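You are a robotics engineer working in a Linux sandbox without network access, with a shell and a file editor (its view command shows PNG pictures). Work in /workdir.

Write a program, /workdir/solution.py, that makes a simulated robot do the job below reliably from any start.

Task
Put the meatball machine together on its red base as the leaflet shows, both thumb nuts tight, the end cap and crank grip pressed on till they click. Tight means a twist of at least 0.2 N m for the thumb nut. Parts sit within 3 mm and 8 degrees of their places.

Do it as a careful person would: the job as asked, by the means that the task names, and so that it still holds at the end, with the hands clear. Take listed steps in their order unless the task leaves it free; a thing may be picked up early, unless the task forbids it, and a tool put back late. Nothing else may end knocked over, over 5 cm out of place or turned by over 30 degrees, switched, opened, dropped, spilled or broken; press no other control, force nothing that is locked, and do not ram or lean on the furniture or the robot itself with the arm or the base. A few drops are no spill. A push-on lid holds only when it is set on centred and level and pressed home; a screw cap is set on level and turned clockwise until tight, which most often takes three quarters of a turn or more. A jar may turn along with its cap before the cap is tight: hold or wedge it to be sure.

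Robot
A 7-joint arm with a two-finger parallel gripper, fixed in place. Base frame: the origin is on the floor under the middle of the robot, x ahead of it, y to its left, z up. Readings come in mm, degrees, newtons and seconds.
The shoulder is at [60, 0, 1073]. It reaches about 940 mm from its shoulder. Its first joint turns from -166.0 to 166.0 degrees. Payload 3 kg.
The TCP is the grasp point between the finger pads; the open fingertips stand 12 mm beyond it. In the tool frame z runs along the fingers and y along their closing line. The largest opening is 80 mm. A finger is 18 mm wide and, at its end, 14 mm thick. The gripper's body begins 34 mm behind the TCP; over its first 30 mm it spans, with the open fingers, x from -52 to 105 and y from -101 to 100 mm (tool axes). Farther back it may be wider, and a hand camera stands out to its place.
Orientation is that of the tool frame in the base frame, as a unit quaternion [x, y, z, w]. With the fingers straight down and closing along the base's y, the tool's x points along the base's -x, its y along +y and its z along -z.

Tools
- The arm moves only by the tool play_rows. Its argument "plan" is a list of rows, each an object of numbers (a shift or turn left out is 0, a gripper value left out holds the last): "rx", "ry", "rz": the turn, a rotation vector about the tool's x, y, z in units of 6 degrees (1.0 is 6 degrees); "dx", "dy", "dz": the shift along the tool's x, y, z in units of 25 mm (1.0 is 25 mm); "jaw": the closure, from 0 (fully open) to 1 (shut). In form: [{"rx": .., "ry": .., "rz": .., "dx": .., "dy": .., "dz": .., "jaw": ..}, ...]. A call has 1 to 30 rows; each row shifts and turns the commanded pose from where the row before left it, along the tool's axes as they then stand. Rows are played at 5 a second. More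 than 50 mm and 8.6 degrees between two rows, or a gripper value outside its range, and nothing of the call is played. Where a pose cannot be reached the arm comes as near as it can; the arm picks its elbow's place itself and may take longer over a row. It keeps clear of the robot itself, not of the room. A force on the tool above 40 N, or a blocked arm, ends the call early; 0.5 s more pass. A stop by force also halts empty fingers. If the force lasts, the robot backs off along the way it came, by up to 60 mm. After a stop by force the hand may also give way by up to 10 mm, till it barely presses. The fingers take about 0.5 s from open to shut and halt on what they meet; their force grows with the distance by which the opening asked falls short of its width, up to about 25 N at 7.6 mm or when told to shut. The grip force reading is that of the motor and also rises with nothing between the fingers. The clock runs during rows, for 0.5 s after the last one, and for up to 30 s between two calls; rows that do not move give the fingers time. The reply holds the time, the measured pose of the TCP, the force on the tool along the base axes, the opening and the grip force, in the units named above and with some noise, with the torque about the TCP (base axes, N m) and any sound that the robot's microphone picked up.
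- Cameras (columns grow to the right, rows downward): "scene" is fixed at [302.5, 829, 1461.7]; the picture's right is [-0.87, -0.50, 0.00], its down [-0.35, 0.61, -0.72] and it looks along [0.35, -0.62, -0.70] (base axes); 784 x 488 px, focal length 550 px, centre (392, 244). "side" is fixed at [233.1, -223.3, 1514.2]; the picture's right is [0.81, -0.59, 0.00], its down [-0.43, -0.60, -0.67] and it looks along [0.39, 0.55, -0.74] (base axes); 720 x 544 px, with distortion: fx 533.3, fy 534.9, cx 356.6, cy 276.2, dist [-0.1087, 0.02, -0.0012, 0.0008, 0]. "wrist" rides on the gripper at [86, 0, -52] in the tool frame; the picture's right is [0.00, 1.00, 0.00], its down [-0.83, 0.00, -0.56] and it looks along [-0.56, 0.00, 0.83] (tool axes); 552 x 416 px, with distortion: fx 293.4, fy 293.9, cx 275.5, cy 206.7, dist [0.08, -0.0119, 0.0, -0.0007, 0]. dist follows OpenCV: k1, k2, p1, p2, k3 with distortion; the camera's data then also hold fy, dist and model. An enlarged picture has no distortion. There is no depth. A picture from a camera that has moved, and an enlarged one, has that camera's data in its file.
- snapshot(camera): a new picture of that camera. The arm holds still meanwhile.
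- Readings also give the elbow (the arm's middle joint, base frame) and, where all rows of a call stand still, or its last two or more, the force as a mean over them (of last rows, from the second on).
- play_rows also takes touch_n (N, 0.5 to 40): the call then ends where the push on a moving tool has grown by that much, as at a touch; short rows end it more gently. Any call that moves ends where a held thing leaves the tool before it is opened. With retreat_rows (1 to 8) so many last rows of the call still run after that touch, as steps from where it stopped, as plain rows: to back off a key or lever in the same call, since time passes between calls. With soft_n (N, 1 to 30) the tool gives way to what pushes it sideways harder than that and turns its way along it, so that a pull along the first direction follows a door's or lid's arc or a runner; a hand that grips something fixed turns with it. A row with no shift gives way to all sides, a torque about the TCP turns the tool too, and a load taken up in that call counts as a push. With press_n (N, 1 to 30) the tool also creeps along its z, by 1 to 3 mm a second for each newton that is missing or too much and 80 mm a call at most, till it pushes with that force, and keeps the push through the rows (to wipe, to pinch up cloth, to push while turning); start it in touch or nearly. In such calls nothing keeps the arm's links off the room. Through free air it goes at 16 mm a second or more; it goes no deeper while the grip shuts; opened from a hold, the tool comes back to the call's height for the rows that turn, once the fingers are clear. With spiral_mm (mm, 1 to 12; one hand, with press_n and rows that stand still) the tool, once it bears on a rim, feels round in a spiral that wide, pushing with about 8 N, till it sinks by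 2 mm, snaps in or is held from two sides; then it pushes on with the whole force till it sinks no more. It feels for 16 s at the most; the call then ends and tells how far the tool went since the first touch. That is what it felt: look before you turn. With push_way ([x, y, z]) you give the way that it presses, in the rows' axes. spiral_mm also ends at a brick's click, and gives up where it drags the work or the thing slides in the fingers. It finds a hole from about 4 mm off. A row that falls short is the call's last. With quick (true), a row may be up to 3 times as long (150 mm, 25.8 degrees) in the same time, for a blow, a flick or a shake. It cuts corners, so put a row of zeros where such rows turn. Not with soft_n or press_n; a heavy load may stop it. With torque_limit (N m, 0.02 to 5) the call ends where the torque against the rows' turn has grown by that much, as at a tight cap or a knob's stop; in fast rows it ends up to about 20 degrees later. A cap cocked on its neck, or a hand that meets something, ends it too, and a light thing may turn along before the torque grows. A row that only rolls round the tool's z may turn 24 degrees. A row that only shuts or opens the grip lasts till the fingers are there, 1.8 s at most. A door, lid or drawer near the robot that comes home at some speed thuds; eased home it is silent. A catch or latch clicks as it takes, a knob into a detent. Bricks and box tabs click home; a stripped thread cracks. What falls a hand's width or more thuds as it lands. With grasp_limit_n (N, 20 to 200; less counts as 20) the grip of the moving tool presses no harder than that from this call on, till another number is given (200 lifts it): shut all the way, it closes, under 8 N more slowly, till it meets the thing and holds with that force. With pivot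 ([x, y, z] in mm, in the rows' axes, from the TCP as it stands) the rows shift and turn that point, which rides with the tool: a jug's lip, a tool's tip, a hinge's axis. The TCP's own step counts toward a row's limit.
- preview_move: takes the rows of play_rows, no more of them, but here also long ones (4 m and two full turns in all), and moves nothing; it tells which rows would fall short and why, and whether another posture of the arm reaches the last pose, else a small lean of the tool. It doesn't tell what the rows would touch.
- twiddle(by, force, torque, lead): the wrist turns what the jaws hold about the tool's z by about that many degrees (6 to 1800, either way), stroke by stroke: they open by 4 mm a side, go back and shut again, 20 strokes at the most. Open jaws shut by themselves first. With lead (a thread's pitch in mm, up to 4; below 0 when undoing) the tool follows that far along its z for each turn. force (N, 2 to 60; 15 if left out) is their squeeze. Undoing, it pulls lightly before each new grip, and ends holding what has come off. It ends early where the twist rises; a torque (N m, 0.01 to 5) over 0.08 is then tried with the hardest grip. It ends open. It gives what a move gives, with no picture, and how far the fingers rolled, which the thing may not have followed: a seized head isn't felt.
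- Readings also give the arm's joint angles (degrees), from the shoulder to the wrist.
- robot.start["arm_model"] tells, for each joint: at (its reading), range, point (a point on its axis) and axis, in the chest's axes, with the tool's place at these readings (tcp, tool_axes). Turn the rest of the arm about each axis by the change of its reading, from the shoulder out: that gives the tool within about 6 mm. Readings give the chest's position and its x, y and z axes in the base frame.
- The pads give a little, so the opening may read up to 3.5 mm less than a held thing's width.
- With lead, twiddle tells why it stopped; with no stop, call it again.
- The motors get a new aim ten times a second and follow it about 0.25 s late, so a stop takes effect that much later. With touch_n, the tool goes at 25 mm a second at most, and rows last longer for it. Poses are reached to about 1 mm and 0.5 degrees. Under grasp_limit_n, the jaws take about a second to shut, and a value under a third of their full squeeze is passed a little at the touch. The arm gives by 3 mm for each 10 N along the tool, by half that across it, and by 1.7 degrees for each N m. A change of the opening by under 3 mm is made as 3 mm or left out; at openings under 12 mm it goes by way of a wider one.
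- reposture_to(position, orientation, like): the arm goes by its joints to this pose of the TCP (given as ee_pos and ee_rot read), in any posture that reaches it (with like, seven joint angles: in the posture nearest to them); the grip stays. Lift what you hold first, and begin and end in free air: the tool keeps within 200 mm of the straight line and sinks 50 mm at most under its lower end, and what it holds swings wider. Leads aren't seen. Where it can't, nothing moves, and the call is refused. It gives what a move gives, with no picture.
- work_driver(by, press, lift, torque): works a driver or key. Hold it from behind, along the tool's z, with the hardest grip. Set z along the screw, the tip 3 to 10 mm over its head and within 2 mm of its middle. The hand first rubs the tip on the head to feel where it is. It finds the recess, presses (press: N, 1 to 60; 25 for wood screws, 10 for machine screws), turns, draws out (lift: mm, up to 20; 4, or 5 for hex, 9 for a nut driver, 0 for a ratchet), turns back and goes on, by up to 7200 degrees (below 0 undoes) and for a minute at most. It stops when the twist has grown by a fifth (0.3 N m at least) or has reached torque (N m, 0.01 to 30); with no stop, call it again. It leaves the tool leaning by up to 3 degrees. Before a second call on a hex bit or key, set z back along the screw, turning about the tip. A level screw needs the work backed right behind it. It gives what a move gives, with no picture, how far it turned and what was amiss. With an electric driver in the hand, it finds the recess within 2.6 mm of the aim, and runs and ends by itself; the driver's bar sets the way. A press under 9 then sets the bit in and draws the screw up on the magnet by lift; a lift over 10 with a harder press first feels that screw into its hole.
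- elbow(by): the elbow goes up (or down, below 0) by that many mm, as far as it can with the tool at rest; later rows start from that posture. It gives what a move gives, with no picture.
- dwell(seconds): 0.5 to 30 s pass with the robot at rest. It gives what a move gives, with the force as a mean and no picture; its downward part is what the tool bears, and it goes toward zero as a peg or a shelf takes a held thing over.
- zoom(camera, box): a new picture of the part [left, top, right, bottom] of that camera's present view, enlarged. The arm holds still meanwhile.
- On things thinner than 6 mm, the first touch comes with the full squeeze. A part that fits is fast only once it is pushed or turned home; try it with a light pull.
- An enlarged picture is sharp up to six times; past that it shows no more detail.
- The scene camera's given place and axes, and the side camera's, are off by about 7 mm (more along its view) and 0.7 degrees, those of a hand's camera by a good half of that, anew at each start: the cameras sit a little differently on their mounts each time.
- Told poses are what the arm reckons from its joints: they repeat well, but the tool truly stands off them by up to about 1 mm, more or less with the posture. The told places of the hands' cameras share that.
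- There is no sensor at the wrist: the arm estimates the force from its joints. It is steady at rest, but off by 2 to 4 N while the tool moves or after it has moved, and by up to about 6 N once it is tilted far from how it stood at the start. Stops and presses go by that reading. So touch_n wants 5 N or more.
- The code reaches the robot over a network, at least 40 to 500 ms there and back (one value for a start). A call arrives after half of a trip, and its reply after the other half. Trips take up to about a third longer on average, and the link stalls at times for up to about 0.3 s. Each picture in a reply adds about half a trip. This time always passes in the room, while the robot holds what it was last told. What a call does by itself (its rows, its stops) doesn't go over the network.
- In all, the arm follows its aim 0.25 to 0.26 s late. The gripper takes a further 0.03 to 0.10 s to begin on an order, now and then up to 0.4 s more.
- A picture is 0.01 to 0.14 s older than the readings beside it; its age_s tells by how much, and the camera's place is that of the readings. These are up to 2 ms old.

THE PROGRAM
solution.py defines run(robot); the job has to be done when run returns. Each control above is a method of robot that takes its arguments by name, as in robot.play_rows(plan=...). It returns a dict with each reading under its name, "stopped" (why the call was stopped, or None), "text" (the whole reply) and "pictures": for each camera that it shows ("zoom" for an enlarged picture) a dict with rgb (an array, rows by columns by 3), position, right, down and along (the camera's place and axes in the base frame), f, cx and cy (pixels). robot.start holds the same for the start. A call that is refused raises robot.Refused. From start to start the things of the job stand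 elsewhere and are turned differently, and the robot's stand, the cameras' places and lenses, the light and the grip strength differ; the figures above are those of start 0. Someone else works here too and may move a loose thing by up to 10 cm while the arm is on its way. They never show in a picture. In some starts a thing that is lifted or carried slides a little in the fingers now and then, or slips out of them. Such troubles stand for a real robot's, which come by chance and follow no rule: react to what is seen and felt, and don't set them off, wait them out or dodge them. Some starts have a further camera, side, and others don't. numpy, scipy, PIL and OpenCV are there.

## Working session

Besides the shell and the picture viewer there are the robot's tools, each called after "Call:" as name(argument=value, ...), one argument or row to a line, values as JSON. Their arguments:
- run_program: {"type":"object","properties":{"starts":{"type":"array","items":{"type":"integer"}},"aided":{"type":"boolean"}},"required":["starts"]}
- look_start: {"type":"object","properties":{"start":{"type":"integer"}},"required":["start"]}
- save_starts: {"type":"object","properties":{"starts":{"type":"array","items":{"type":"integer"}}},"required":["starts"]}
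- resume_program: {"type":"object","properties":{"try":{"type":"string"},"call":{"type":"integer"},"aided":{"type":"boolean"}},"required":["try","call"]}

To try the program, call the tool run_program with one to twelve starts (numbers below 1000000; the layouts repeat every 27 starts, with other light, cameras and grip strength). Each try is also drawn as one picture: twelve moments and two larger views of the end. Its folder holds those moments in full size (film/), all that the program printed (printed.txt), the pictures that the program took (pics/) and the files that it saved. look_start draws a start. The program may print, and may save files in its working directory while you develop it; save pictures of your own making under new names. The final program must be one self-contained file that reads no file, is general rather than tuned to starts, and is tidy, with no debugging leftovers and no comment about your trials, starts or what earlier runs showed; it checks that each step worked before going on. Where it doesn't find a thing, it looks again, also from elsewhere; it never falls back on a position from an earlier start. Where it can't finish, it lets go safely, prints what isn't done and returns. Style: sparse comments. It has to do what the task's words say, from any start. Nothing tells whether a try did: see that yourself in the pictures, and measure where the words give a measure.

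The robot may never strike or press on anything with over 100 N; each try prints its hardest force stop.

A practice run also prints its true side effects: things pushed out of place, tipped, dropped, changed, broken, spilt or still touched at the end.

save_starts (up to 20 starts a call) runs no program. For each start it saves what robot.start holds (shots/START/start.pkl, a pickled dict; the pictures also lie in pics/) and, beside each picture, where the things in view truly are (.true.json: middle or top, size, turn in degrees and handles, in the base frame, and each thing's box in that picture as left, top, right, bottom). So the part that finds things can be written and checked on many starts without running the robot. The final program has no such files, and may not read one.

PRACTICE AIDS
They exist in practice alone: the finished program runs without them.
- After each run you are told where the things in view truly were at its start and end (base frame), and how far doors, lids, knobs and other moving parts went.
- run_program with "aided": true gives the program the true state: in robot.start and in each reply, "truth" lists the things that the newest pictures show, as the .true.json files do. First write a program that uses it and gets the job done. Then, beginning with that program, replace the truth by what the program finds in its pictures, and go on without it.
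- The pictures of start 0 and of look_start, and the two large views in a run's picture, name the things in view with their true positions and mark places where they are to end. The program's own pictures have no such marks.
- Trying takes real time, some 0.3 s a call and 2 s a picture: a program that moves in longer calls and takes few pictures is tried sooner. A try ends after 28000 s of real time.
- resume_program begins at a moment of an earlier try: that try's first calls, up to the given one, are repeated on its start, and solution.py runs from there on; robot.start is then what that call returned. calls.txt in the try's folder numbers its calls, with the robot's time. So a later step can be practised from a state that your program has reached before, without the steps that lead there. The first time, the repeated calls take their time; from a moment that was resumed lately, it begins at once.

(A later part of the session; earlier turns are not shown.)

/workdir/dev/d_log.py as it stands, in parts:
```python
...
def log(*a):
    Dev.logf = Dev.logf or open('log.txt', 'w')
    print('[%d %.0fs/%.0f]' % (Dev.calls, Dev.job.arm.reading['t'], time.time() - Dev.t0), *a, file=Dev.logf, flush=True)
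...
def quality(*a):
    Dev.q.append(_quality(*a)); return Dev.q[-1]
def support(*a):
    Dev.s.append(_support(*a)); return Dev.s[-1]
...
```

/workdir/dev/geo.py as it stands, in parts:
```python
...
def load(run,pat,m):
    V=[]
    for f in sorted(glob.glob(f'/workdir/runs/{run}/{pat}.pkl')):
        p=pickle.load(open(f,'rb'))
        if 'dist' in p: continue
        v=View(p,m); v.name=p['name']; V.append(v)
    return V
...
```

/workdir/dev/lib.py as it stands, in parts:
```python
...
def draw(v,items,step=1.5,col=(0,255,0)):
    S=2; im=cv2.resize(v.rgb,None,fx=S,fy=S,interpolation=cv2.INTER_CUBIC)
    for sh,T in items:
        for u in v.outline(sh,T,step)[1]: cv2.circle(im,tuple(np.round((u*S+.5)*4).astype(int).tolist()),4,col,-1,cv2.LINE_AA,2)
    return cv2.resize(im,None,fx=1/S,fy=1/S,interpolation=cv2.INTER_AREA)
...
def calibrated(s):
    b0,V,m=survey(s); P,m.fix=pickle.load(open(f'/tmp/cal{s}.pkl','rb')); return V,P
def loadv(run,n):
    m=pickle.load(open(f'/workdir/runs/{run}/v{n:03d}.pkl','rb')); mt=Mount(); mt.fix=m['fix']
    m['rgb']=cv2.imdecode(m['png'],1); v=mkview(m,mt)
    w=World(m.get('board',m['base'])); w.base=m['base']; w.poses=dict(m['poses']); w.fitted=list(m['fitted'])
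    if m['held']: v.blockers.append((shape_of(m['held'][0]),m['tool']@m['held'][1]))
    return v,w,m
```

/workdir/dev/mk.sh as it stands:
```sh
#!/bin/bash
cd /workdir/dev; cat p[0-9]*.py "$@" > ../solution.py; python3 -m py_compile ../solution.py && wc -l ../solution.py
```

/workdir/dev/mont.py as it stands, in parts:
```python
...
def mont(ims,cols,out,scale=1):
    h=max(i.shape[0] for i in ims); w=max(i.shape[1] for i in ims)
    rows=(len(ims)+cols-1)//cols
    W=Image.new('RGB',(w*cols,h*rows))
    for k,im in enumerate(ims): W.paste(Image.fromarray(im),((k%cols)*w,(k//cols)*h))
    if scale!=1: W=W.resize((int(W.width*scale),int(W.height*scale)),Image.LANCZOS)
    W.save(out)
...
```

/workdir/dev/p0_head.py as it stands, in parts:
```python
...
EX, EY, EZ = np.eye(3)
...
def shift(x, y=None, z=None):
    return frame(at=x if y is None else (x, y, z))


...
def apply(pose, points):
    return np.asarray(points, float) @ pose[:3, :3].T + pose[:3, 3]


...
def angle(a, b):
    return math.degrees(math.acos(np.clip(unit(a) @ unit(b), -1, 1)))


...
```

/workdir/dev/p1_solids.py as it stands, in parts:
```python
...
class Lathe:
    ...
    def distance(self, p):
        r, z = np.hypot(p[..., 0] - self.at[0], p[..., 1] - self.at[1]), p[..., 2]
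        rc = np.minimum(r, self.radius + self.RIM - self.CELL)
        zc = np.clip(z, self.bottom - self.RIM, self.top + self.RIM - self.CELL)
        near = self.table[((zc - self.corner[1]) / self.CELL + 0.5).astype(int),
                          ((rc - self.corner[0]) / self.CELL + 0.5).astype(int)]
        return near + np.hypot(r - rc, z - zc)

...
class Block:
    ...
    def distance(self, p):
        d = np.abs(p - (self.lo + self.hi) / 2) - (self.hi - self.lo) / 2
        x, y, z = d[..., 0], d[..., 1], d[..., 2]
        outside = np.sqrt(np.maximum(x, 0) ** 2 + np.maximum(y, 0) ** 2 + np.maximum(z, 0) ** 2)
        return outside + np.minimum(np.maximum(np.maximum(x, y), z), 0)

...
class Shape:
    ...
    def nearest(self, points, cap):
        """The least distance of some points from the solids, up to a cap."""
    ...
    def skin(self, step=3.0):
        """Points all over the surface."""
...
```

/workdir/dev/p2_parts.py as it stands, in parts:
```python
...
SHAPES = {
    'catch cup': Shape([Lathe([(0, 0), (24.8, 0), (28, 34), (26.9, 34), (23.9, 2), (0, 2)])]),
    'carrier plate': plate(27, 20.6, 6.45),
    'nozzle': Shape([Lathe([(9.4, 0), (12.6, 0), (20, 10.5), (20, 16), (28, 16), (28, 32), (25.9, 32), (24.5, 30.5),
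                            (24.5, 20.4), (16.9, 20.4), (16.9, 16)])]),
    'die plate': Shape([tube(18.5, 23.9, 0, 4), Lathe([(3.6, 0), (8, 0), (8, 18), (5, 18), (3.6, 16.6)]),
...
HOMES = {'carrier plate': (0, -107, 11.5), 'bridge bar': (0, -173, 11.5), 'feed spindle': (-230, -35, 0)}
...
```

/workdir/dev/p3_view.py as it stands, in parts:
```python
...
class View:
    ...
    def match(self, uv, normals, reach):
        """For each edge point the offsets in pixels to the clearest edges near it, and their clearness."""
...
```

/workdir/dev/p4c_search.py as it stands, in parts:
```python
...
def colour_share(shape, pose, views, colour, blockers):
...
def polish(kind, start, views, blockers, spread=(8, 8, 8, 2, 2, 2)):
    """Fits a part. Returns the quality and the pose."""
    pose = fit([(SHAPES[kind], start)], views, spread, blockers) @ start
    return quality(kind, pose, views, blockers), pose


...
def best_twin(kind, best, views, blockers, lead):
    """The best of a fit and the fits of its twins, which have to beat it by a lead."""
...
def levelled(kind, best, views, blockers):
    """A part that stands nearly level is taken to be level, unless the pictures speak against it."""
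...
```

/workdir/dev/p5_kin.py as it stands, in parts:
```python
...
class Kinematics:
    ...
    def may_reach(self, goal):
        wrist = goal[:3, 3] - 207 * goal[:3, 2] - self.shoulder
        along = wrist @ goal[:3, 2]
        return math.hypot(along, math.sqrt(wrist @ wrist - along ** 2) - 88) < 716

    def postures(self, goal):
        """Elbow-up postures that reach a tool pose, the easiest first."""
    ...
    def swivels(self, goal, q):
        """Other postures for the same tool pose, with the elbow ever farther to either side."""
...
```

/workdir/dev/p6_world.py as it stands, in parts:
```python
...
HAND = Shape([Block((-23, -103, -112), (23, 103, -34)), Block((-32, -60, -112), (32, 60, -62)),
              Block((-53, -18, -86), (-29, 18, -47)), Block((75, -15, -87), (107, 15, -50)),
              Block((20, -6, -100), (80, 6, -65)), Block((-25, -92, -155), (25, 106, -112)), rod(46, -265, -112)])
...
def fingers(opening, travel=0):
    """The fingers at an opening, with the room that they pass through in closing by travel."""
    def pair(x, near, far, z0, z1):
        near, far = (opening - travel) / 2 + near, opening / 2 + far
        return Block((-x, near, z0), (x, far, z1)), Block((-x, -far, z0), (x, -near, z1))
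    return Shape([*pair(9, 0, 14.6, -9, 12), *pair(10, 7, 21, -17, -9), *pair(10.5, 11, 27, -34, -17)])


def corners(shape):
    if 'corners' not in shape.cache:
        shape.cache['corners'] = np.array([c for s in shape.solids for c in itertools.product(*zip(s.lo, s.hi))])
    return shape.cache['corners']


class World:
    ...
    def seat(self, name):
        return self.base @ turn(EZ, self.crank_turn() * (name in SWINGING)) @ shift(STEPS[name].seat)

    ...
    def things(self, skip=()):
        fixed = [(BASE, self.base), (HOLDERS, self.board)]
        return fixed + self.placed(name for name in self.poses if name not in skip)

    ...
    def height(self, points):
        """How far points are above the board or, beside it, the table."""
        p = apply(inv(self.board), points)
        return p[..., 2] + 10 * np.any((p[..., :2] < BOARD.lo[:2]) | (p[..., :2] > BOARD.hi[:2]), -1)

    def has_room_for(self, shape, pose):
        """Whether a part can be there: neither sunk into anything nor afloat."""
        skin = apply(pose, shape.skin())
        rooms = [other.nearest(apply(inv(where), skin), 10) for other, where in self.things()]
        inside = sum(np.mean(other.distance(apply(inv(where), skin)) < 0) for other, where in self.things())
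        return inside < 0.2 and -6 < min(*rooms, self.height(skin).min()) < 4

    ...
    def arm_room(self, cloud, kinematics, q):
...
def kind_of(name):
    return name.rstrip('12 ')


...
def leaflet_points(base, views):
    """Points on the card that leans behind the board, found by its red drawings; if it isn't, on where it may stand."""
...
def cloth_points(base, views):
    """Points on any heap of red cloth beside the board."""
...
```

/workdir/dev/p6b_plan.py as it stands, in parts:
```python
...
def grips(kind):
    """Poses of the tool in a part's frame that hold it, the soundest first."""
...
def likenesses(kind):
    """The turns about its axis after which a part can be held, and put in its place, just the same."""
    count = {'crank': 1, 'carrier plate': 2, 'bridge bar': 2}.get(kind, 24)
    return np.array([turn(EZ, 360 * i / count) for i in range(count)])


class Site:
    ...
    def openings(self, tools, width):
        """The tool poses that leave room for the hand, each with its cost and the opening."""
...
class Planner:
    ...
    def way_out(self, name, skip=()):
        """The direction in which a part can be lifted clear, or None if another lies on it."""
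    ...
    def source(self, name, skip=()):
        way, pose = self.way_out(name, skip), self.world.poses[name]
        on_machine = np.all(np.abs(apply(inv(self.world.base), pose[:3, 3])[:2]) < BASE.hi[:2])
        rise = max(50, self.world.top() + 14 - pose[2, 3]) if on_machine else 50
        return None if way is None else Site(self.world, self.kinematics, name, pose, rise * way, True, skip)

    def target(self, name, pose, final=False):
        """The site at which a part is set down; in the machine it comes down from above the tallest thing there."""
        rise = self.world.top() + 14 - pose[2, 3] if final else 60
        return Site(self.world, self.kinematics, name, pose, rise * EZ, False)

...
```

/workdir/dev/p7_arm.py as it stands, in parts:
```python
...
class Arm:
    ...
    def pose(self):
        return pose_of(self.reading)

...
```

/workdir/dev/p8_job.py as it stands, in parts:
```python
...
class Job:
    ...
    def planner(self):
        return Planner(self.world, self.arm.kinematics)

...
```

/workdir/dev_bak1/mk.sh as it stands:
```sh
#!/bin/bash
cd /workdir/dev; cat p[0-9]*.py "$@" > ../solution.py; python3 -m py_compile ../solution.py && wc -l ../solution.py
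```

```bash
cd /workdir/dev; cat > t.py <<'EOF'
from lib import *
s=1
V,P=calibrated(s); b=P[0]; w=World(b); w.poses=pickle.load(open(f'/tmp/found{s}.pkl','rb')); w.clutter=np.r_[cloth_points(b,V[:6]),leaflet_points(b,V[:6])]
K=Kinematics(pickle.load(open(f'/workdir/shots/{s}/start.pkl','rb')))
T=inv(b)@w.poses['feed spindle']; print(T, apply(T,(0,0,120)), apply(inv(b),K.shoulder), np.linalg.norm(w.poses['feed spindle'][:3,3]-K.shoulder))
mont([draw(v,w.things()) for v in (V[1],V[2])],2,'/tmp/m.png',.7)
pl=Planner(w,K); src=pl.source('feed spindle'); print(pl.way_out('feed spindle'))
n=0
for g in grips('feed spindle'):
    tools=src.pose@likenesses('feed spindle')@g.pose
    o=list(src.openings(tools,g.width))
    if o: n+=1; print(g.width,round(g.cost,1),len(o),[ (round(c,1),(inv(b)@t)[:3,2].round(2),len(K.postures(t))) for c,t,_ in o[:2]])
    if n>12: break
print(len(grips('feed spindle')))
EOF
python3 t.py
```

```text
[[   0.23   -0.49   -0.84 -116.98]
 [   0.25   -0.81    0.53  130.68]
 [  -0.94   -0.33   -0.06   10.57]
 [   0.      0.      0.      1.  ]] [-218.17  194.76    3.14] [ 251.59 -633.75  322.56] 904.1739200279578
[0. 0. 1.]
2390
```

View /tmp/m.png

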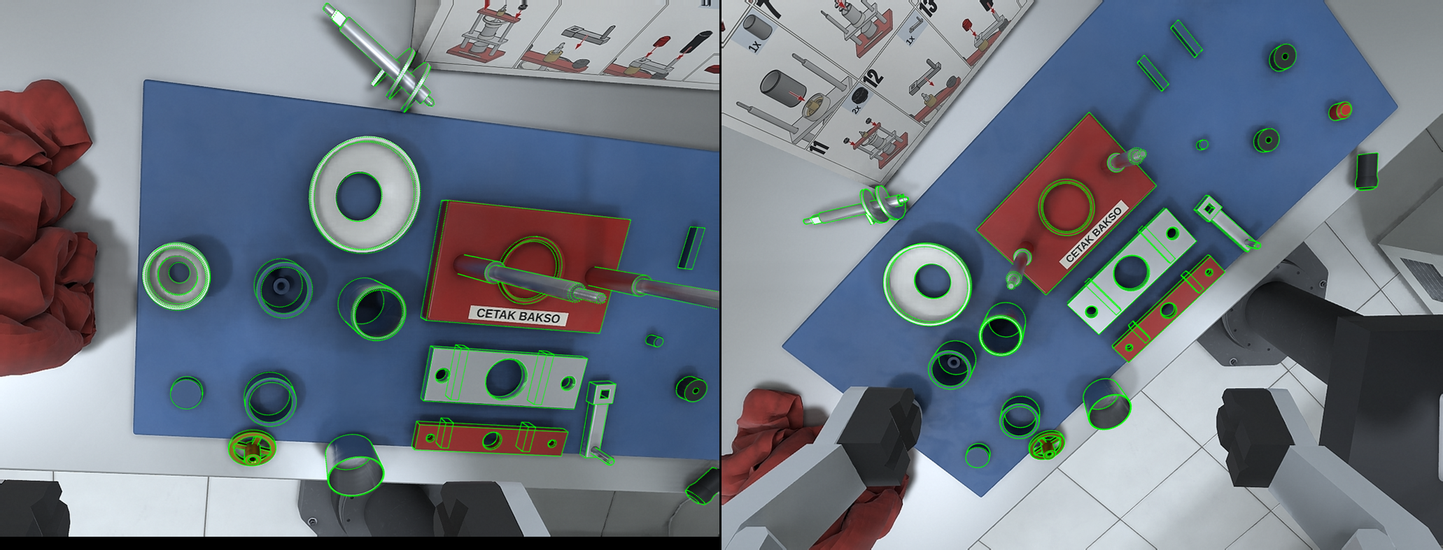

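```bash
cd /workdir/dev; cat > t.py <<'EOF'
from lib import *
s=1
V,P=calibrated(s); b=P[0]; w=World(b); w.poses=pickle.load(open(f'/tmp/found{s}.pkl','rb')); w.clutter=np.r_[cloth_points(b,V[:6]),leaflet_points(b,V[:6])]
K=Kinematics(pickle.load(open(f'/workdir/shots/{s}/start.pkl','rb')))
T=w.poses['feed spindle']; lf=leaflet_points(b,V[:6]); print(apply(inv(b),lf[[0,-len(lf)//100]]))
R=[]
for g in grips('feed spindle'):
    for tool in T@likenesses('feed spindle')@g.pose:
        if tool[2,2]>-.15 or not K.may_reach(tool): continue
        h=w.height(apply(tool,np.r_[corners(HAND),corners(fingers(round(g.width)))])).min()
        if h<0: continue
        op=min(80,round(g.width+8))
        l=apply(inv(tool),lf); a=HAND.nearest(l,30); f=fingers(op,8).nearest(l,30)
        r=apply(inv(tool),apply(b,w.rim)); 
        R.append((min(a,f),g.width,round(g.cost,1),round(h,1),round(a,1),round(f,1),round(fingers(op,8).nearest(r,30),1),(inv(b)@tool)[:3,2].round(2),tool))
R.sort(key=lambda r:-r[0]); print(len(R))
for r in R[:14]: print(*r[1:-1],len(K.postures(r[-1])))
EOF
python3 t.py
```

```text
[[-133.73  159.87   -9.46]
 [ 293.68  182.27   -9.46]]
125
51 11.0 2.4 30 9.8 -0.7 [-0.07  0.65 -0.76] 1
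51 11.0 0.1 30 9.8 2.0 [-0.11  0.77 -0.63] 1
51 11.0 3.7 25.5 9.5 -0.1 [-0.03  0.52 -0.86] 1
51 11.0 3.2 30 9.2 5.8 [-0.11  0.77 -0.63] 1
51 11.0 5.0 30 8.5 2.8 [-0.07  0.65 -0.76] 1
51 11.0 0.1 30 8.2 3.1 [-0.11  0.77 -0.63] 1
51 11.0 2.4 30 8.1 0.8 [-0.07  0.65 -0.76] 1
51 11.0 3.8 24.4 7.7 1.5 [-0.03  0.52 -0.86] 1
51 11.0 3.2 30 7.7 7.0 [-0.11  0.77 -0.63] 1
51 11.0 7.6 30 7.3 6.7 [-0.07  0.65 -0.76] 1
51 11.0 5.0 30 6.8 4.3 [-0.07  0.65 -0.76] 1
51 10.9 0.2 30 6.6 4.4 [-0.11  0.77 -0.63] 1
51 10.9 2.5 30 6.6 2.0 [-0.07  0.65 -0.76] 1
51 11.0 1.4 30 6.5 8.7 [-0.21  0.74 -0.64] 1
```

```bash
cd /workdir/dev; cat >> t.py <<'EOF'
print()
pl=Planner(w,K)
for skip in ((),('hopper',)):
  src=pl.source('feed spindle',skip); k=0
  for r in R:
    o=list(src.openings(r[-1][None],r[1]))
    tool=r[-1]
    own=fingers(round(r[1]+14)).nearest(apply(inv(tool),src.own),5)
    q=K.postures(tool)
    if q and (o or k<6):
        k+=1
        print(skip,r[1],r[-2],'hand %.1f'%HAND.nearest(apply(inv(tool),src.cloud),30),'own %.1f'%own,len(o),q[0].round(),'arm %.0f'%w.arm_room(src.cloud,K,q[0]),[round(w.arm_room(src.cloud,K,p)) for p in K.swivels(tool,q[0])])
        if k>12: break
EOF
python3 t.py | tail -n +18
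```

```text
() 51 [-0.07  0.65 -0.76] hand -11.7 own 5.0 0 [  79.   79.  -14.   52.  -20.   14. -141.] arm -29 [-31, -27, -32, -24, -33, -22, -34, -19, -34, -16]
() 51 [-0.11  0.77 -0.63] hand -15.2 own 5.0 0 [  86.   82.  -30.   54.  -17.    2. -130.] arm -19 [-19, -20, -20, -20, -20, -20, -21, -19, -22, -18]
() 51 [-0.03  0.52 -0.86] hand -4.7 own 5.0 0 [  76.   82.   -7.   40.  -15.   31. -152.] arm -41 [-45, -37, -48, -33, -50, -29, -51, -25, -52, -21]
() 51 [-0.11  0.77 -0.63] hand -12.6 own 5.0 0 [  86.   82.  -29.   53.  -18.    3. -129.] arm -20 [-21, -19, -22, -19, -23, -18, -24, -17, -24, -16]
() 51 [-0.07  0.65 -0.76] hand -11.3 own 5.0 0 [  79.   79.  -14.   50.  -20.   15. -141.] arm -32 [-33, -29, -35, -27, -36, -24, -36, -21, -36, -18]
() 51 [-0.11  0.77 -0.63] hand -14.6 own 5.0 0 [  86.   83.  -29.   53.  -18.    3. -129.] arm -20 [-21, -20, -21, -20, -22, -20, -23, -19, -24, -18]
('hopper',) 51 [-0.07  0.65 -0.76] hand 9.5 own 5.0 0 [  79.   79.  -14.   52.  -20.   14. -141.] arm -29 [-31, -27, -32, -24, -33, -22, -34, -19, -34, -16]
('hopper',) 51 [-0.11  0.77 -0.63] hand 4.1 own 5.0 0 [  86.   82.  -30.   54.  -17.    2. -130.] arm -19 [-19, -20, -20, -20, -20, -20, -21, -19, -22, -18]
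('hopper',) 51 [-0.03  0.52 -0.86] hand 25.5 own 5.0 1 [  76.   82.   -7.   40.  -15.   31. -152.] arm -41 [-45, -37, -48, -33, -50, -29, -51, -25, -52, -21]
('hopper',) 51 [-0.11  0.77 -0.63] hand 4.6 own 5.0 0 [  86.   82.  -29.   53.  -18.    3. -129.] arm -20 [-21, -19, -22, -19, -23, -18, -24, -17, -24, -16]
('hopper',) 51 [-0.07  0.65 -0.76] hand 10.8 own 5.0 0 [  79.   79.  -14.   50.  -20.   15. -141.] arm -32 [-33, -29, -35, -27, -36, -24, -36, -21, -36, -18]
('hopper',) 51 [-0.11  0.77 -0.63] hand 4.2 own 5.0 0 [  86.   83.  -29.   53.  -18.    3. -129.] arm -20 [-21, -20, -21, -20, -22, -20, -23, -19, -24, -18]
('hopper',) 51 [-0.03  0.52 -0.86] hand 24.4 own 5.0 1 [  76.   83.   -6.   38.  -15.   32. -152.] arm -42 [-46, -38, -49, -34, -51, -30, -53, -26, -52, -23]
('hopper',) 51 [-0.18  0.47 -0.86] hand 4.2 own 5.0 3 [  73.   79.   -2.   46.   -4.   25. -159.] arm -39 [-39, -38, -38, -36, -37, -34, -35, -31, -33, -28]
('hopper',) 51 [-0.18  0.47 -0.86] hand 7.5 own 5.0 2 [  73.   81.   -2.   43.   -4.   27. -159.] arm -42 [-42, -42, -41, -39, -39, -37, -37, -34, -35, -31]
('hopper',) 51 [-0.18  0.47 -0.86] hand 5.5 own 5.0 2 [  73.   80.   -2.   44.   -4.   26. -159.] arm -41 [-41, -40, -40, -38, -38, -36, -36, -33, -34, -30]
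('hopper',) 51 [-0.18  0.47 -0.86] hand 10.9 own 5.0 3 [  73.   82.   -2.   39.   -4.   28. -159.] arm -46 [-45, -45, -43, -43, -41, -40, -39, -38, -37, -35]
('hopper',) 51 [-0.18  0.47 -0.86] hand 6.7 own 5.0 3 [  73.   82.   -2.   41.   -4.   27. -159.] arm -43 [-43, -42, -41, -40, -40, -38, -38, -35, -36, -32]
('hopper',) 51 [-0.18  0.47 -0.86] hand 8.8 own 5.0 3 [  73.   82.   -2.   40.   -4.   28. -159.] arm -44 [-44, -44, -42, -41, -41, -39, -38, -36, -36, -33]
```

```bash
cd /workdir/dev; ./mk.sh d_log.py
```

```text
2387 ../solution.py
```

Call:
run_program(
  starts=[29,30],
  aided=true,
)

```text
start 29: the program ran to its end; ended at 1253 s after 717 calls; force stops 0; side effects: none; picture: runs/020_start29/film.png
truly, at the start (base frame, mm): catch cup middle [173.0, 459.0, 767.0], turned -148.0 degrees; carrier plate middle [324.0, 409.0, 766.0], turned -45.0 degrees; nozzle middle [39.0, 541.0, 756.0], turned 49.0 degrees; die plate middle [83.0, 630.0, 763.0], turned 38.0 degrees; barrel middle [185.0, 687.0, 776.0], turned -111.0 degrees; feed spindle middle [112.0, 600.0, 768.0], turned 68.0 degrees; hopper middle [308.0, 636.0, 765.0], turned -132.0 degrees; bridge bar middle [277.0, 362.0, 766.0], turned -45.0 degrees; bearing bush middle [455.0, 286.0, 762.0], turned -12.0 degrees; crank middle [585.0, 447.0, 767.0], turned -63.0 degrees; thumb nut middle [383.0, 299.0, 757.0], turned -41.0 degrees; thumb nut middle [539.0, 322.0, 757.0], turned -3.0 degrees; end cap middle [509.0, 170.0, 758.0], turned -45.0 degrees; crank grip middle [491.0, 352.0, 761.0], turned 31.0 degrees
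truly, at the end (base frame, mm): catch cup middle [400.0, 485.0, 783.0], turned -163.0 degrees; carrier plate middle [400.0, 485.0, 826.0], turned -45.0 degrees; nozzle middle [400.0, 485.0, 830.0], turned 163.0 degrees; die plate middle [400.0, 485.0, 844.0], turned 133.0 degrees; barrel middle [400.0, 485.0, 865.0], turned 158.0 degrees; feed spindle middle [400.0, 485.0, 904.0], turned -134.0 degrees; hopper middle [399.0, 485.0, 898.0], turned 19.0 degrees; bridge bar middle [400.0, 485.0, 922.0], turned 135.0 degrees; bearing bush middle [401.0, 485.0, 931.0], turned 52.0 degrees; crank middle [425.0, 462.0, 959.0], turned -44.0 degrees; thumb nut middle [446.0, 438.0, 933.0], turned -68.0 degrees; thumb nut middle [353.0, 531.0, 933.0], turned -134.0 degrees; end cap middle [401.0, 485.0, 963.0], turned -88.0 degrees; crank grip middle [449.0, 439.0, 971.0], turned -29.0 degrees; machine base middle [399.0, 484.0, 844.0], turned -45.0 degrees; blue work board middle [375.0, 460.0, 760.0], turned -45.0 degrees
carrier plate: the carrier plate slipped out of the fingers
barrel: the barrel slipped out of the fingers
hopper: the hopper can't be set down as it is held
hopper: the hopper can't be set down as it is held
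The machine is put together.
fitted 14 robot 1252 s, real 3483 s

start 30: the program ran to its end; ended at 1250 s after 733 calls; force stops 0; side effects: none; picture: runs/020_start30/film.png
truly, at the start (base frame, mm): catch cup middle [147.0, 670.0, 767.0], turned -51.0 degrees; carrier plate middle [289.0, 515.0, 766.0], turned -45.0 degrees; nozzle middle [49.0, 607.0, 760.0], turned 70.0 degrees; die plate middle [42.0, 707.0, 767.0], turned -45.0 degrees; barrel middle [254.0, 678.0, 776.0], turned 0.0 degrees; feed spindle middle [153.0, 850.0, 765.0], turned -70.0 degrees; hopper middle [237.0, 825.0, 765.0], turned -45.0 degrees; bridge bar middle [242.0, 468.0, 766.0], turned -45.0 degrees; bearing bush middle [520.0, 539.0, 762.0], turned -71.0 degrees; crank middle [466.0, 652.0, 767.0], turned 149.0 degrees; thumb nut middle [515.0, 433.0, 757.0], turned -133.0 degrees; thumb nut middle [532.0, 381.0, 757.0], turned -8.0 degrees; end cap middle [474.0, 276.0, 758.0], turned -45.0 degrees; crank grip middle [576.0, 501.0, 761.0], turned 130.0 degrees; machine base middle [364.0, 590.0, 844.0], turned -45.0 degrees; blue work board middle [339.0, 566.0, 760.0], turned -45.0 degrees
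truly, at the end (base frame, mm): catch cup middle [364.0, 590.0, 783.0], turned -81.0 degrees; carrier plate middle [364.0, 590.0, 826.0], turned -44.0 degrees; nozzle middle [363.0, 591.0, 830.0], turned 144.0 degrees; die plate middle [363.0, 591.0, 844.0], turned 129.0 degrees; barrel middle [363.0, 590.0, 865.0], turned 90.0 degrees; feed spindle middle [365.0, 590.0, 904.0], turned 46.0 degrees; hopper middle [363.0, 591.0, 898.0], turned -22.0 degrees; bridge bar middle [364.0, 590.0, 922.0], turned 136.0 degrees; bearing bush middle [365.0, 590.0, 931.0], turned -113.0 degrees; crank middle [390.0, 567.0, 959.0], turned -44.0 degrees; thumb nut middle [317.0, 636.0, 933.0], turned -125.0 degrees; thumb nut middle [411.0, 544.0, 933.0], turned -58.0 degrees; end cap middle [366.0, 589.0, 963.0], turned -44.0 degrees; crank grip middle [413.0, 544.0, 971.0], turned -26.0 degrees; machine base middle [364.0, 590.0, 844.0], turned -44.0 degrees; blue work board middle [339.0, 566.0, 760.0], turned -45.0 degrees
die plate: the die plate can't be set down as it is held
die plate: the die plate can't be set down as it is held
hopper: the hopper can't be set down as it is held
hopper: the hopper can't be set down as it is held
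The machine is put together.
fitted 14 robot 1250 s, real 3340 s
```

```bash
cd /workdir; cat > dev/lg.sh <<'EOF'
#!/bin/bash
# lg.sh run [from to]: short log; with a range of calls, the full one
f=/workdir/runs/$1/log.txt
if [ -n "$2" ]; then awk -F'[][ ]' -v a=$2 -v b=$3 '/^\[/ && $2>=a && $2<=b' $f | sed -e 's/{.stopped in row.*//' -e 's/np.float64//' -e 's/^\[\([0-9]*\) [^]]*\]/\1/' -e 's/  */ /g' -e 's/play_rows/pr/' -e 's/reposture_to 0 {}/rp/' -e "s/'//g" | cut -c1-${4:-170}
else grep -E 'TAKE|TROUBLE in (advance|recover|set_up)|CRASH|LOOK|looked|LOWER|EASED|DROP|REFUSED|SET UP|SQUARED|heard' $f | sed -e 's/^\[\([0-9]*\) [^]]*\]/\1/' -e 's/  */ /g' -e 's/ q \[.*//' -e 's/play_rows.*{.heard.:/heard/' -e 's/LOWER short \([-0-9.]*\).*/L\1/' | cut -c1-150; fi
EOF
dev/lg.sh 020_start29; echo; dev/lg.sh 020_start30
```

```text
53 SET UP [400.4 485.1 750.6] -44.94362407424524 missing []
53 TAKE carrier plate aside cost 2.2 w 8.5 open 22 tau 0 (-0.2 -107.9 14.0 | -0.1 9.4 yaw 180)
57 NOT TAKEN
57 TAKE catch cup final cost 0.7 w 55.5 open 70 tau 0 (-141.9 -177.9 0.1 | -0.0 0.0 yaw 45)
78 L0.9
82 TAKE carrier plate final cost 2.5 w 8.5 open 16 tau 0 (0.3 -106.9 11.3 | -0.0 0.0 yaw -180)
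93 play_rows DROP stopped in row 10: the held thing left the tool; the commanded pose is now the measured one (1.3 -130.1 73.2 | 0.0 0.2 yaw -0)
93 TROUBLE in advance the carrier plate slipped out of the fingers
96 LOOK NEAR [ 1.3 -107.3 61. ] missing ['carrier plate']
117 looked [('carrier plate', '(4.3 -135.1 9.7 | 1.1 -15.8 yaw 0) err [0.6 0.3 1.1] tilt 20')] missing []
117 TAKE bridge bar aside cost 3.8 w 28.0 open 42 tau 0 (0.1 -174.4 11.7 | 0.2 0.9 yaw -1)
137 TAKE carrier plate final cost 2.4 w 8.5 open 22 tau 0 (4.3 -135.1 9.7 | 1.1 -15.8 yaw 0)
148 REFUSED reposture_to was refused: it found no way there; nothing moved
158 L-0.0
161 TAKE nozzle final cost 1.5 w 56.0 open 70 tau 0 (-294.5 -215.3 -9.8 | -0.0 0.0 yaw 45)
180 L0.3
183 TAKE feed spindle aside cost 3.4 w 12.0 open 26 tau 110 (-230.5 -98.4 16.8 | -67.3 -22.7 yaw 113)
203 TAKE die plate final cost 4.3 w 16.0 open 30 tau 0 (-326.6 -123.0 3.7 | -6.4 10.4 yaw 174)
223 L0.3
226 TAKE barrel final cost 0.7 w 47.8 open 62 tau 0 (-295.1 -9.4 0.6 | -0.0 0.0 yaw 45)
238 reposture_to DROP the held thing left the tool; the commanded pose is now the measured one (-266.7 11.8 121.0 | -0.0 1.2 yaw -83)
238 TROUBLE in advance the barrel slipped out of the fingers
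240 LOOK NEAR [-266.2 12.7 94.7] missing ['barrel']
260 looked [('barrel', '(-287.6 -8.8 -0.2 | -0.0 0.0 yaw 45) err [0.2 0.7 0.3] tilt 0')] missing []
260 TAKE barrel final cost 0.7 w 47.8 open 62 tau 0 (-287.6 -8.8 -0.2 | -0.0 0.0 yaw 45)
278 L0.1
281 TAKE feed spindle final cost 8.1 w 12.0 open 26 tau 80 (-150.9 -75.5 24.9 | 24.7 -62.8 yaw -148)
304 L2.0
305 EASED (-0.6 2.5 94.5 | 0.0 -0.7 yaw -45)
308 TAKE hopper final cost 4.3 w 4.0 open 18 tau 40 (-171.2 41.5 -0.6 | -0.1 -0.2 yaw 45)
319 TROUBLE in advance the hopper can't be set down as it is held
330 TAKE hopper final cost 4.2 w 4.0 open 18 tau 40 (-129.3 -131.3 -0.7 | -0.0 0.0 yaw -63)
342 TROUBLE in advance the hopper can't be set down as it is held
351 TAKE hopper final cost 4.2 w 4.0 open 18 tau 40 (-129.4 -130.3 -0.6 | -0.0 0.0 yaw -63)
373 L-0.0
376 TAKE bridge bar final cost 3.5 w 28.0 open 42 tau 0 (290.8 -49.4 -0.6 | -0.0 0.0 yaw 71)
399 L-0.2
402 TAKE bearing bush final cost 1.2 w 24.0 open 38 tau 0 (179.8 -101.2 -1.5 | -0.1 -0.0 yaw 45)
424 L2.6
425 EASED (-0.1 1.9 168.2 | 0.4 -0.3 yaw 105)
428 TAKE thumb nut 1 final cost 1.3 w 24.6 open 39 tau 0 (118.6 -142.7 -1.0 | 1.7 -0.0 yaw 45)
447 L-1.7
512 TAKE thumb nut 2 final cost 1.3 w 24.6 open 39 tau 0 (212.1 -16.3 -0.1 | 1.9 -0.4 yaw 45)
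532 L-1.4
619 SQUARED (0.1 0.3 93.4 | 0.2 0.3 yaw -90)
619 TAKE crank final cost 5.1 w 21.6 open 36 tau 30 (128.3 113.2 -1.3 | -0.0 0.0 yaw -18)
640 L-0.1
643 TAKE end cap final cost 1.7 w 18.0 open 32 tau 0 (297.8 -147.7 -0.0 | -0.0 0.0 yaw 45)
662 L-0.7
673 heard 'snap'}
676 TAKE crank grip final cost 5.0 w 20.0 open 34 tau 40 (140.3 -20.3 8.0 | 65.5 -24.2 yaw -28)
697 L0.3
709 heard 'snap'}

53 LOOK NEAR [ -0. -107. 11.5] missing ['carrier plate']
73 looked [('carrier plate', '(1.4 -106.9 10.1 | -7.2 -1.5 yaw -0) err [ 0.4 -1.7 -2.2] tilt 0')] missing []
73 SET UP [363. 589.9 749.6] -44.91087661069971 missing []
73 TAKE crank aside cost 11.8 w 7.8 open 22 tau 0 (59.0 125.4 -1.4 | 2.8 -4.2 yaw -165)
94 TAKE catch cup final cost 0.7 w 55.5 open 70 tau 0 (-210.2 -97.2 0.2 | 0.5 -0.4 yaw 45)
118 L0.3
122 TAKE carrier plate final cost 2.3 w 8.5 open 16 tau 0 (1.6 -106.2 10.1 | -7.3 -1.5 yaw -0)
142 L-0.1
145 TAKE nozzle final cost 1.9 w 56.0 open 70 tau 0 (-234.4 -204.2 -4.4 | 0.0 -25.6 yaw -84)
166 L0.5
169 TAKE die plate final cost 4.2 w 16.0 open 30 tau 0 (-309.8 -144.7 7.7 | 0.1 -0.1 yaw 90)
180 TROUBLE in advance the die plate can't be set down as it is held
191 TAKE die plate final cost 4.2 w 16.0 open 30 tau 0 (309.8 50.5 -1.3 | 0.1 -0.1 yaw -100)
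201 TROUBLE in advance the die plate can't be set down as it is held
210 TAKE die plate final cost 4.2 w 16.0 open 30 tau 0 (310.6 51.3 -2.0 | 0.1 -0.1 yaw -100)
228 L8.3
229 EASED (-1.7 1.7 83.9 | -0.1 -0.4 yaw -90)
232 TAKE barrel final cost 0.7 w 47.8 open 62 tau 0 (-138.5 -15.8 0.6 | -0.3 0.1 yaw 45)
253 L-0.6
256 TAKE feed spindle aside cost 5.9 w 12.0 open 26 tau 120 (-329.5 -24.1 26.9 | -4.1 77.5 yaw -23)
276 TAKE feed spindle final cost 7.7 w 12.0 open 26 tau 80 (-157.6 -58.3 27.2 | 28.8 -58.2 yaw 180)
298 L1.9
299 EASED (-1.8 1.2 95.3 | -0.0 -0.5 yaw 60)
302 TAKE hopper final cost 4.3 w 4.0 open 18 tau 40 (-255.0 75.5 0.5 | 0.1 -0.1 yaw 45)
314 TROUBLE in advance the hopper can't be set down as it is held
317 REFUSED reposture_to was refused: it found no way there; nothing moved
326 TAKE hopper final cost 4.2 w 4.0 open 18 tau 40 (-129.7 -109.5 0.2 | 0.1 -0.1 yaw -58)
333 NOT TAKEN
333 LOOK NEAR [-129.7 -109.3 0. ] missing ['hopper']
353 looked [('hopper', '(-147.2 -85.4 0.7 | 0.1 -0.1 yaw 126) err [-0.6 -1.3 0.9] tilt 0')] missing []
353 TAKE hopper final cost 4.2 w 4.0 open 18 tau 40 (-147.2 -85.4 0.7 | 0.1 -0.1 yaw 126)
363 TROUBLE in advance the hopper can't be set down as it is held
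374 TAKE hopper final cost 4.2 w 4.0 open 18 tau 40 (-130.2 -109.8 0.4 | 0.1 -0.1 yaw 47)
394 L-0.6
397 TAKE bridge bar final cost 2.5 w 28.0 open 42 tau 30 (0.6 -172.2 11.6 | 0.0 0.5 yaw -0)
421 L-0.4
424 TAKE bearing bush final cost 2.0 w 24.0 open 38 tau 10 (148.2 74.4 -0.8 | 0.1 -0.1 yaw 45)
447 L2.2
448 EASED (-0.7 1.7 168.1 | 0.3 -0.3 yaw -0)
451 TAKE thumb nut 1 final cost 1.2 w 24.6 open 39 tau 0 (266.6 -29.7 -0.2 | 1.7 0.8 yaw 45)
470 L5.0
472 EASED (67.4 0.8 179.3 | -0.2 -0.0 yaw -131)
532 TAKE thumb nut 2 final cost 1.3 w 24.6 open 39 tau 0 (217.0 -5.5 0.2 | 2.3 0.0 yaw 45)
553 L-0.8
635 SQUARED (-0.9 -0.4 93.8 | 0.2 0.9 yaw 90)
635 TAKE crank final cost 4.0 w 21.6 open 36 tau 0 (209.4 -99.7 -1.4 | -3.2 -0.0 yaw -92)
656 L-0.3
659 TAKE end cap final cost 1.8 w 18.0 open 32 tau 0 (298.2 -147.5 -0.2 | 0.1 -0.1 yaw 44)
678 L-1.2
689 heard 'snap'}
692 TAKE crank grip final cost 4.3 w 22.4 open 36 tau 50 (213.3 105.5 8.2 | 4.1 -84.4 yaw -91)
713 L-0.5
725 heard 'snap'}
```

View /workdir/runs/020_start29/film.png

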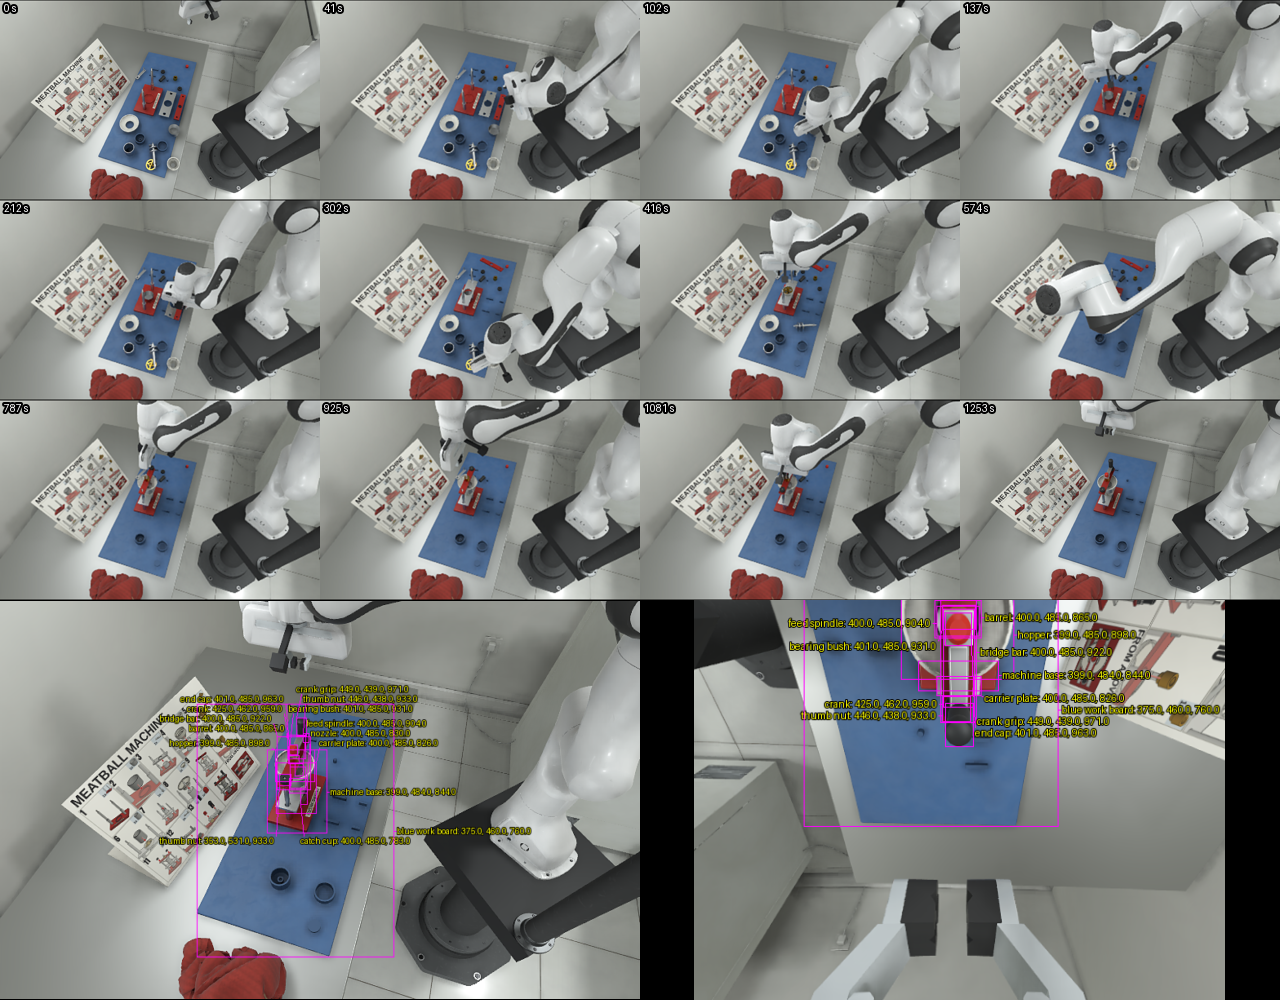

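```bash
cd /workdir/dev; cat >> lib.py <<'EOF'
def mkjob(run,n):
    """a Job as it stood at picture n"""
    import re
    v,w,m=loadv(run,n); S=pickle.load(open(sorted(glob.glob(f'/workdir/runs/{run}/state*.pkl'))[0],'rb')); w.clutter=S['clutter']
    class R: start=S['start']
    job=Job(R); arm=job.arm; arm.world=w; arm.held=m['held']; arm.mount.fix=m['fix']
    arm.reading={**S['start'],'joint angles':m['q'],'width':m['width'],'ee_pos':m['tool'][:3,3],'ee_rot':Rotation.from_matrix(m['tool'][:3,:3]).as_quat()}; arm.aim=arm.pose
    return job,v,m
def vat(run,call):
    import re
    return [int(m[2]) for l in open(f'/workdir/runs/{run}/log.txt') if (m:=re.match(r'\[(\d+) .*picture v(\d+)',l)) and int(m[1])<=call][-1]
EOF
cat > t.py <<'EOF'
from lib import *
for run,c in (('020_start29',319),('020_start29',342),('020_start30',180),('020_start30',201),('020_start30',314)):
    job,v,m=mkjob(run,vat(run,c)); w=job.world; name,hold=job.arm.held
    site=job.planner.target(name,w.seat(name),True); width=job.arm.width+1.5
    print(run,name,'w',job.arm.width,inv(hold)[:3,3],inv(hold)[:3,2])
    R=[]
    for tool in w.seat(name)@likenesses(kind_of(name))@inv(hold):
        p=apply(inv(tool),site.cloud); own=apply(inv(tool),site.own)
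        R.append([HAND.nearest(p,20)]+[f(max(13,round(width+s))) for f in (lambda o:fingers(o,o-round(width)).nearest(p,20),lambda o:fingers(o).nearest(own,20)) for s in (14,8,5)]+[len(list(site.openings(tool[None],width)))])
    print(np.array(sorted(R,key=lambda r:-min(r[0],r[3]))[:2]))
for run in ('020_start29','020_start30'):
    V=[]; S=pickle.load(open(sorted(glob.glob(f'/workdir/runs/{run}/state*.pkl'))[0],'rb'))
    for n in range(1,7):
        v,w,m=loadv(run,n); v.mount.fix=S['fix']; V.append(v)
    w=World(S['base']); w.poses=dict(S['poses']); kind='carrier plate'; oth=w.things((kind,)); H=w.board@shift(HOMES[kind])
    def sh(b): print('%.2f'%b[0],(inv(H)@b[1])[:3,3],(inv(H)@b[1])[:3,2],World.has_room_for(w2,SHAPES[kind],b[1]))
    w2=World(S['base']); w2.poses={k:p for k,p in w.poses.items() if k!=kind}
    sh((quality(kind,H,V,oth),H)); b=polish(kind,H,V,oth); sh(b); b=polish(kind,b[1],V,oth); sh(b); b=best_twin(kind,b,V,oth,.005); sh(b); sh(levelled(kind,b,V,oth))
    print([ (k,round(float(np.mean(o.distance(apply(inv(wh)@H,SHAPES[kind].skin()))<0)),2)) for k,(o,wh) in enumerate(w2.things()[:2])])
EOF
python3 t.py
```

```text
020_start29 hopper w 1.3 [-32.75 -32.19  39.76] [ 0.44 -0.46 -0.77]
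[[1.09 4.2  6.13 6.13 3.46 2.58 2.58 0.  ]
 [1.03 4.36 6.33 6.33 3.65 2.8  2.8  0.  ]]
020_start29 hopper w 1.3 [-10.29 -44.52  40.66] [ 0.63 -0.19 -0.76]
[[0.52 4.13 6.13 6.13 4.41 3.46 3.46 0.  ]
 [0.42 3.56 5.53 5.53 4.3  3.33 3.33 0.  ]]
020_start30 die plate w 14.2 [ 0.18 -0.54 24.57] [-0.01 -0.01 -1.  ]
[[9.21 0.43 0.49 0.84 6.36 3.36 1.86 0.  ]
 [9.08 0.39 0.45 0.82 6.36 3.36 1.86 0.  ]]
020_start30 die plate w 14.0 [-0.97  0.59 24.69] [-0.   -0.01 -1.  ]
[[9.08 0.62 0.69 0.98 6.17 3.17 1.17 0.  ]
 [8.36 0.76 0.81 0.97 6.17 3.17 1.17 0.  ]]
020_start30 hopper w 1.5 [  1.16 -45.26  39.58] [ 0.65 -0.03 -0.76]
[[0.67 3.37 5.28 5.28 3.68 2.55 2.55 0.  ]
 [0.61 3.16 5.14 5.14 3.38 2.7  2.7  0.  ]]
0.28 [0. 0. 0.] [-0.  0.  1.] True
0.28 [-0.09 -0.12  0.13] [-0.    0.01  1.  ] True
0.28 [-0.09 -0.13  0.14] [-0.    0.01  1.  ] True
0.47 [-0.22 -0.89  2.48] [-0.    0.16  0.99] True
0.47 [-0.22 -0.89  2.48] [-0.    0.16  0.99] True
[(0, 0.0), (1, 0.05)]
0.26 [ 0. -0.  0.] [0. 0. 1.] True
0.26 [ 0.11 -0.34  1.13] [-0. -0.  1.] True
0.26 [ 0.1  -0.35  1.15] [-0. -0.  1.] True
0.49 [ 0.25 -0.51  0.3 ] [0.03 0.02 1.  ] True
0.49 [ 0.25 -0.51  0.3 ] [0.03 0.02 1.  ] True
[(0, 0.0), (1, 0.05)]
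```

```bash
cd /workdir/dev; cat > t.py <<'EOF'
from lib import *
run='020_start30'
V=[]; S=pickle.load(open(sorted(glob.glob(f'/workdir/runs/{run}/state*.pkl'))[0],'rb'))
for n in range(1,7):
    v,w,m=loadv(run,n); v.mount.fix=S['fix']; V.append(v)
w=World(S['base']); w.poses=dict(S['poses']); kind='carrier plate'; oth=w.things((kind,)); H=w.board@shift(HOMES[kind])
b=best_twin(kind,polish(kind,H,V,oth),V,oth,.005)
for T in (H,b[1]):
    print(support([(SHAPES[kind],T)],V,oth),colour_share(SHAPES[kind],T,V,'plain',oth),[round(float(colour_share(SHAPES[kind],T,[v],'plain',oth)),2) for v in V])
sk=SHAPES[kind].skin(); p=sk[::len(sk)//120+1]; print(len(sk),np.unique(p[:,2].round(),return_counts=True))
job,v,m=mkjob('020_start29',vat('020_start29',319)); w=job.world; name='hopper'
site=job.planner.target(name,w.seat(name),True)
for g in grips('hopper'):
    if g.pose[2,2]>-.3: continue
    r=max(min(HAND.nearest(apply(inv(t),site.cloud),20),fingers(12,8).nearest(apply(inv(t),site.cloud),20)) for t in w.seat(name)@likenesses(name)@g.pose)
    if r>0: print('%.2f'%g.cost,g.pose[:3,3],'%.0f'%angle(g.pose[:3,2],-EZ),'%.1f'%r)
EOF
python3 t.py
```

```text
(np.float64(0.621644627367661), np.float64(7071.0)) 0.16666666666666666 [1.0, 0.2, 1.0, 0.5, 1.0, 1.0]
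(np.float64(0.41642588651850515), np.float64(7059.0)) 0.8333333333333334 [1.0, 1.0, 1.0, 0.5, 1.0, 1.0]
2112 (array([0., 5.]), array([101,  17]))
2.71 [-1.44 45.   38.43] 40 3.6
2.71 [ 1.44 45.   38.43] 40 3.5
2.76 [-1.29 45.   38.03] 40 3.4
2.76 [ 1.29 45.   38.03] 40 3.4
2.97 [-4.5  45.   37.36] 40 6.6
2.97 [-1.44 45.   39.93] 40 3.7
2.97 [ 4.5  45.   37.36] 40 6.6
2.97 [ 1.44 45.   39.93] 40 3.7
2.99 [-5.36 45.   36.5 ] 50 1.7
2.99 [ 5.36 45.   36.5 ] 50 1.7
3.06 [-2.79 45.   38.06] 50 0.5
3.06 [ 2.79 45.   38.06] 50 0.5
3.23 [-1.53 45.   37.79] 50 1.1
3.23 [ 1.53 45.   37.79] 50 1.1
3.28 [-6.06 45.   37.  ] 60 3.8
3.28 [ 6.06 45.   37.  ] 60 3.8
3.40 [-5.36 45.   38.  ] 50 2.4
3.40 [ 5.36 45.   38.  ] 50 2.4
3.43 [-4.06 45.   37.46] 60 2.3
3.43 [ 4.06 45.   37.46] 60 2.3
3.54 [-2.79 45.   39.56] 50 1.6
3.54 [ 2.79 45.   39.56] 50 1.6
3.54 [-6.06 45.   38.5 ] 60 4.5
3.54 [ 6.06 45.   38.5 ] 60 4.5
```

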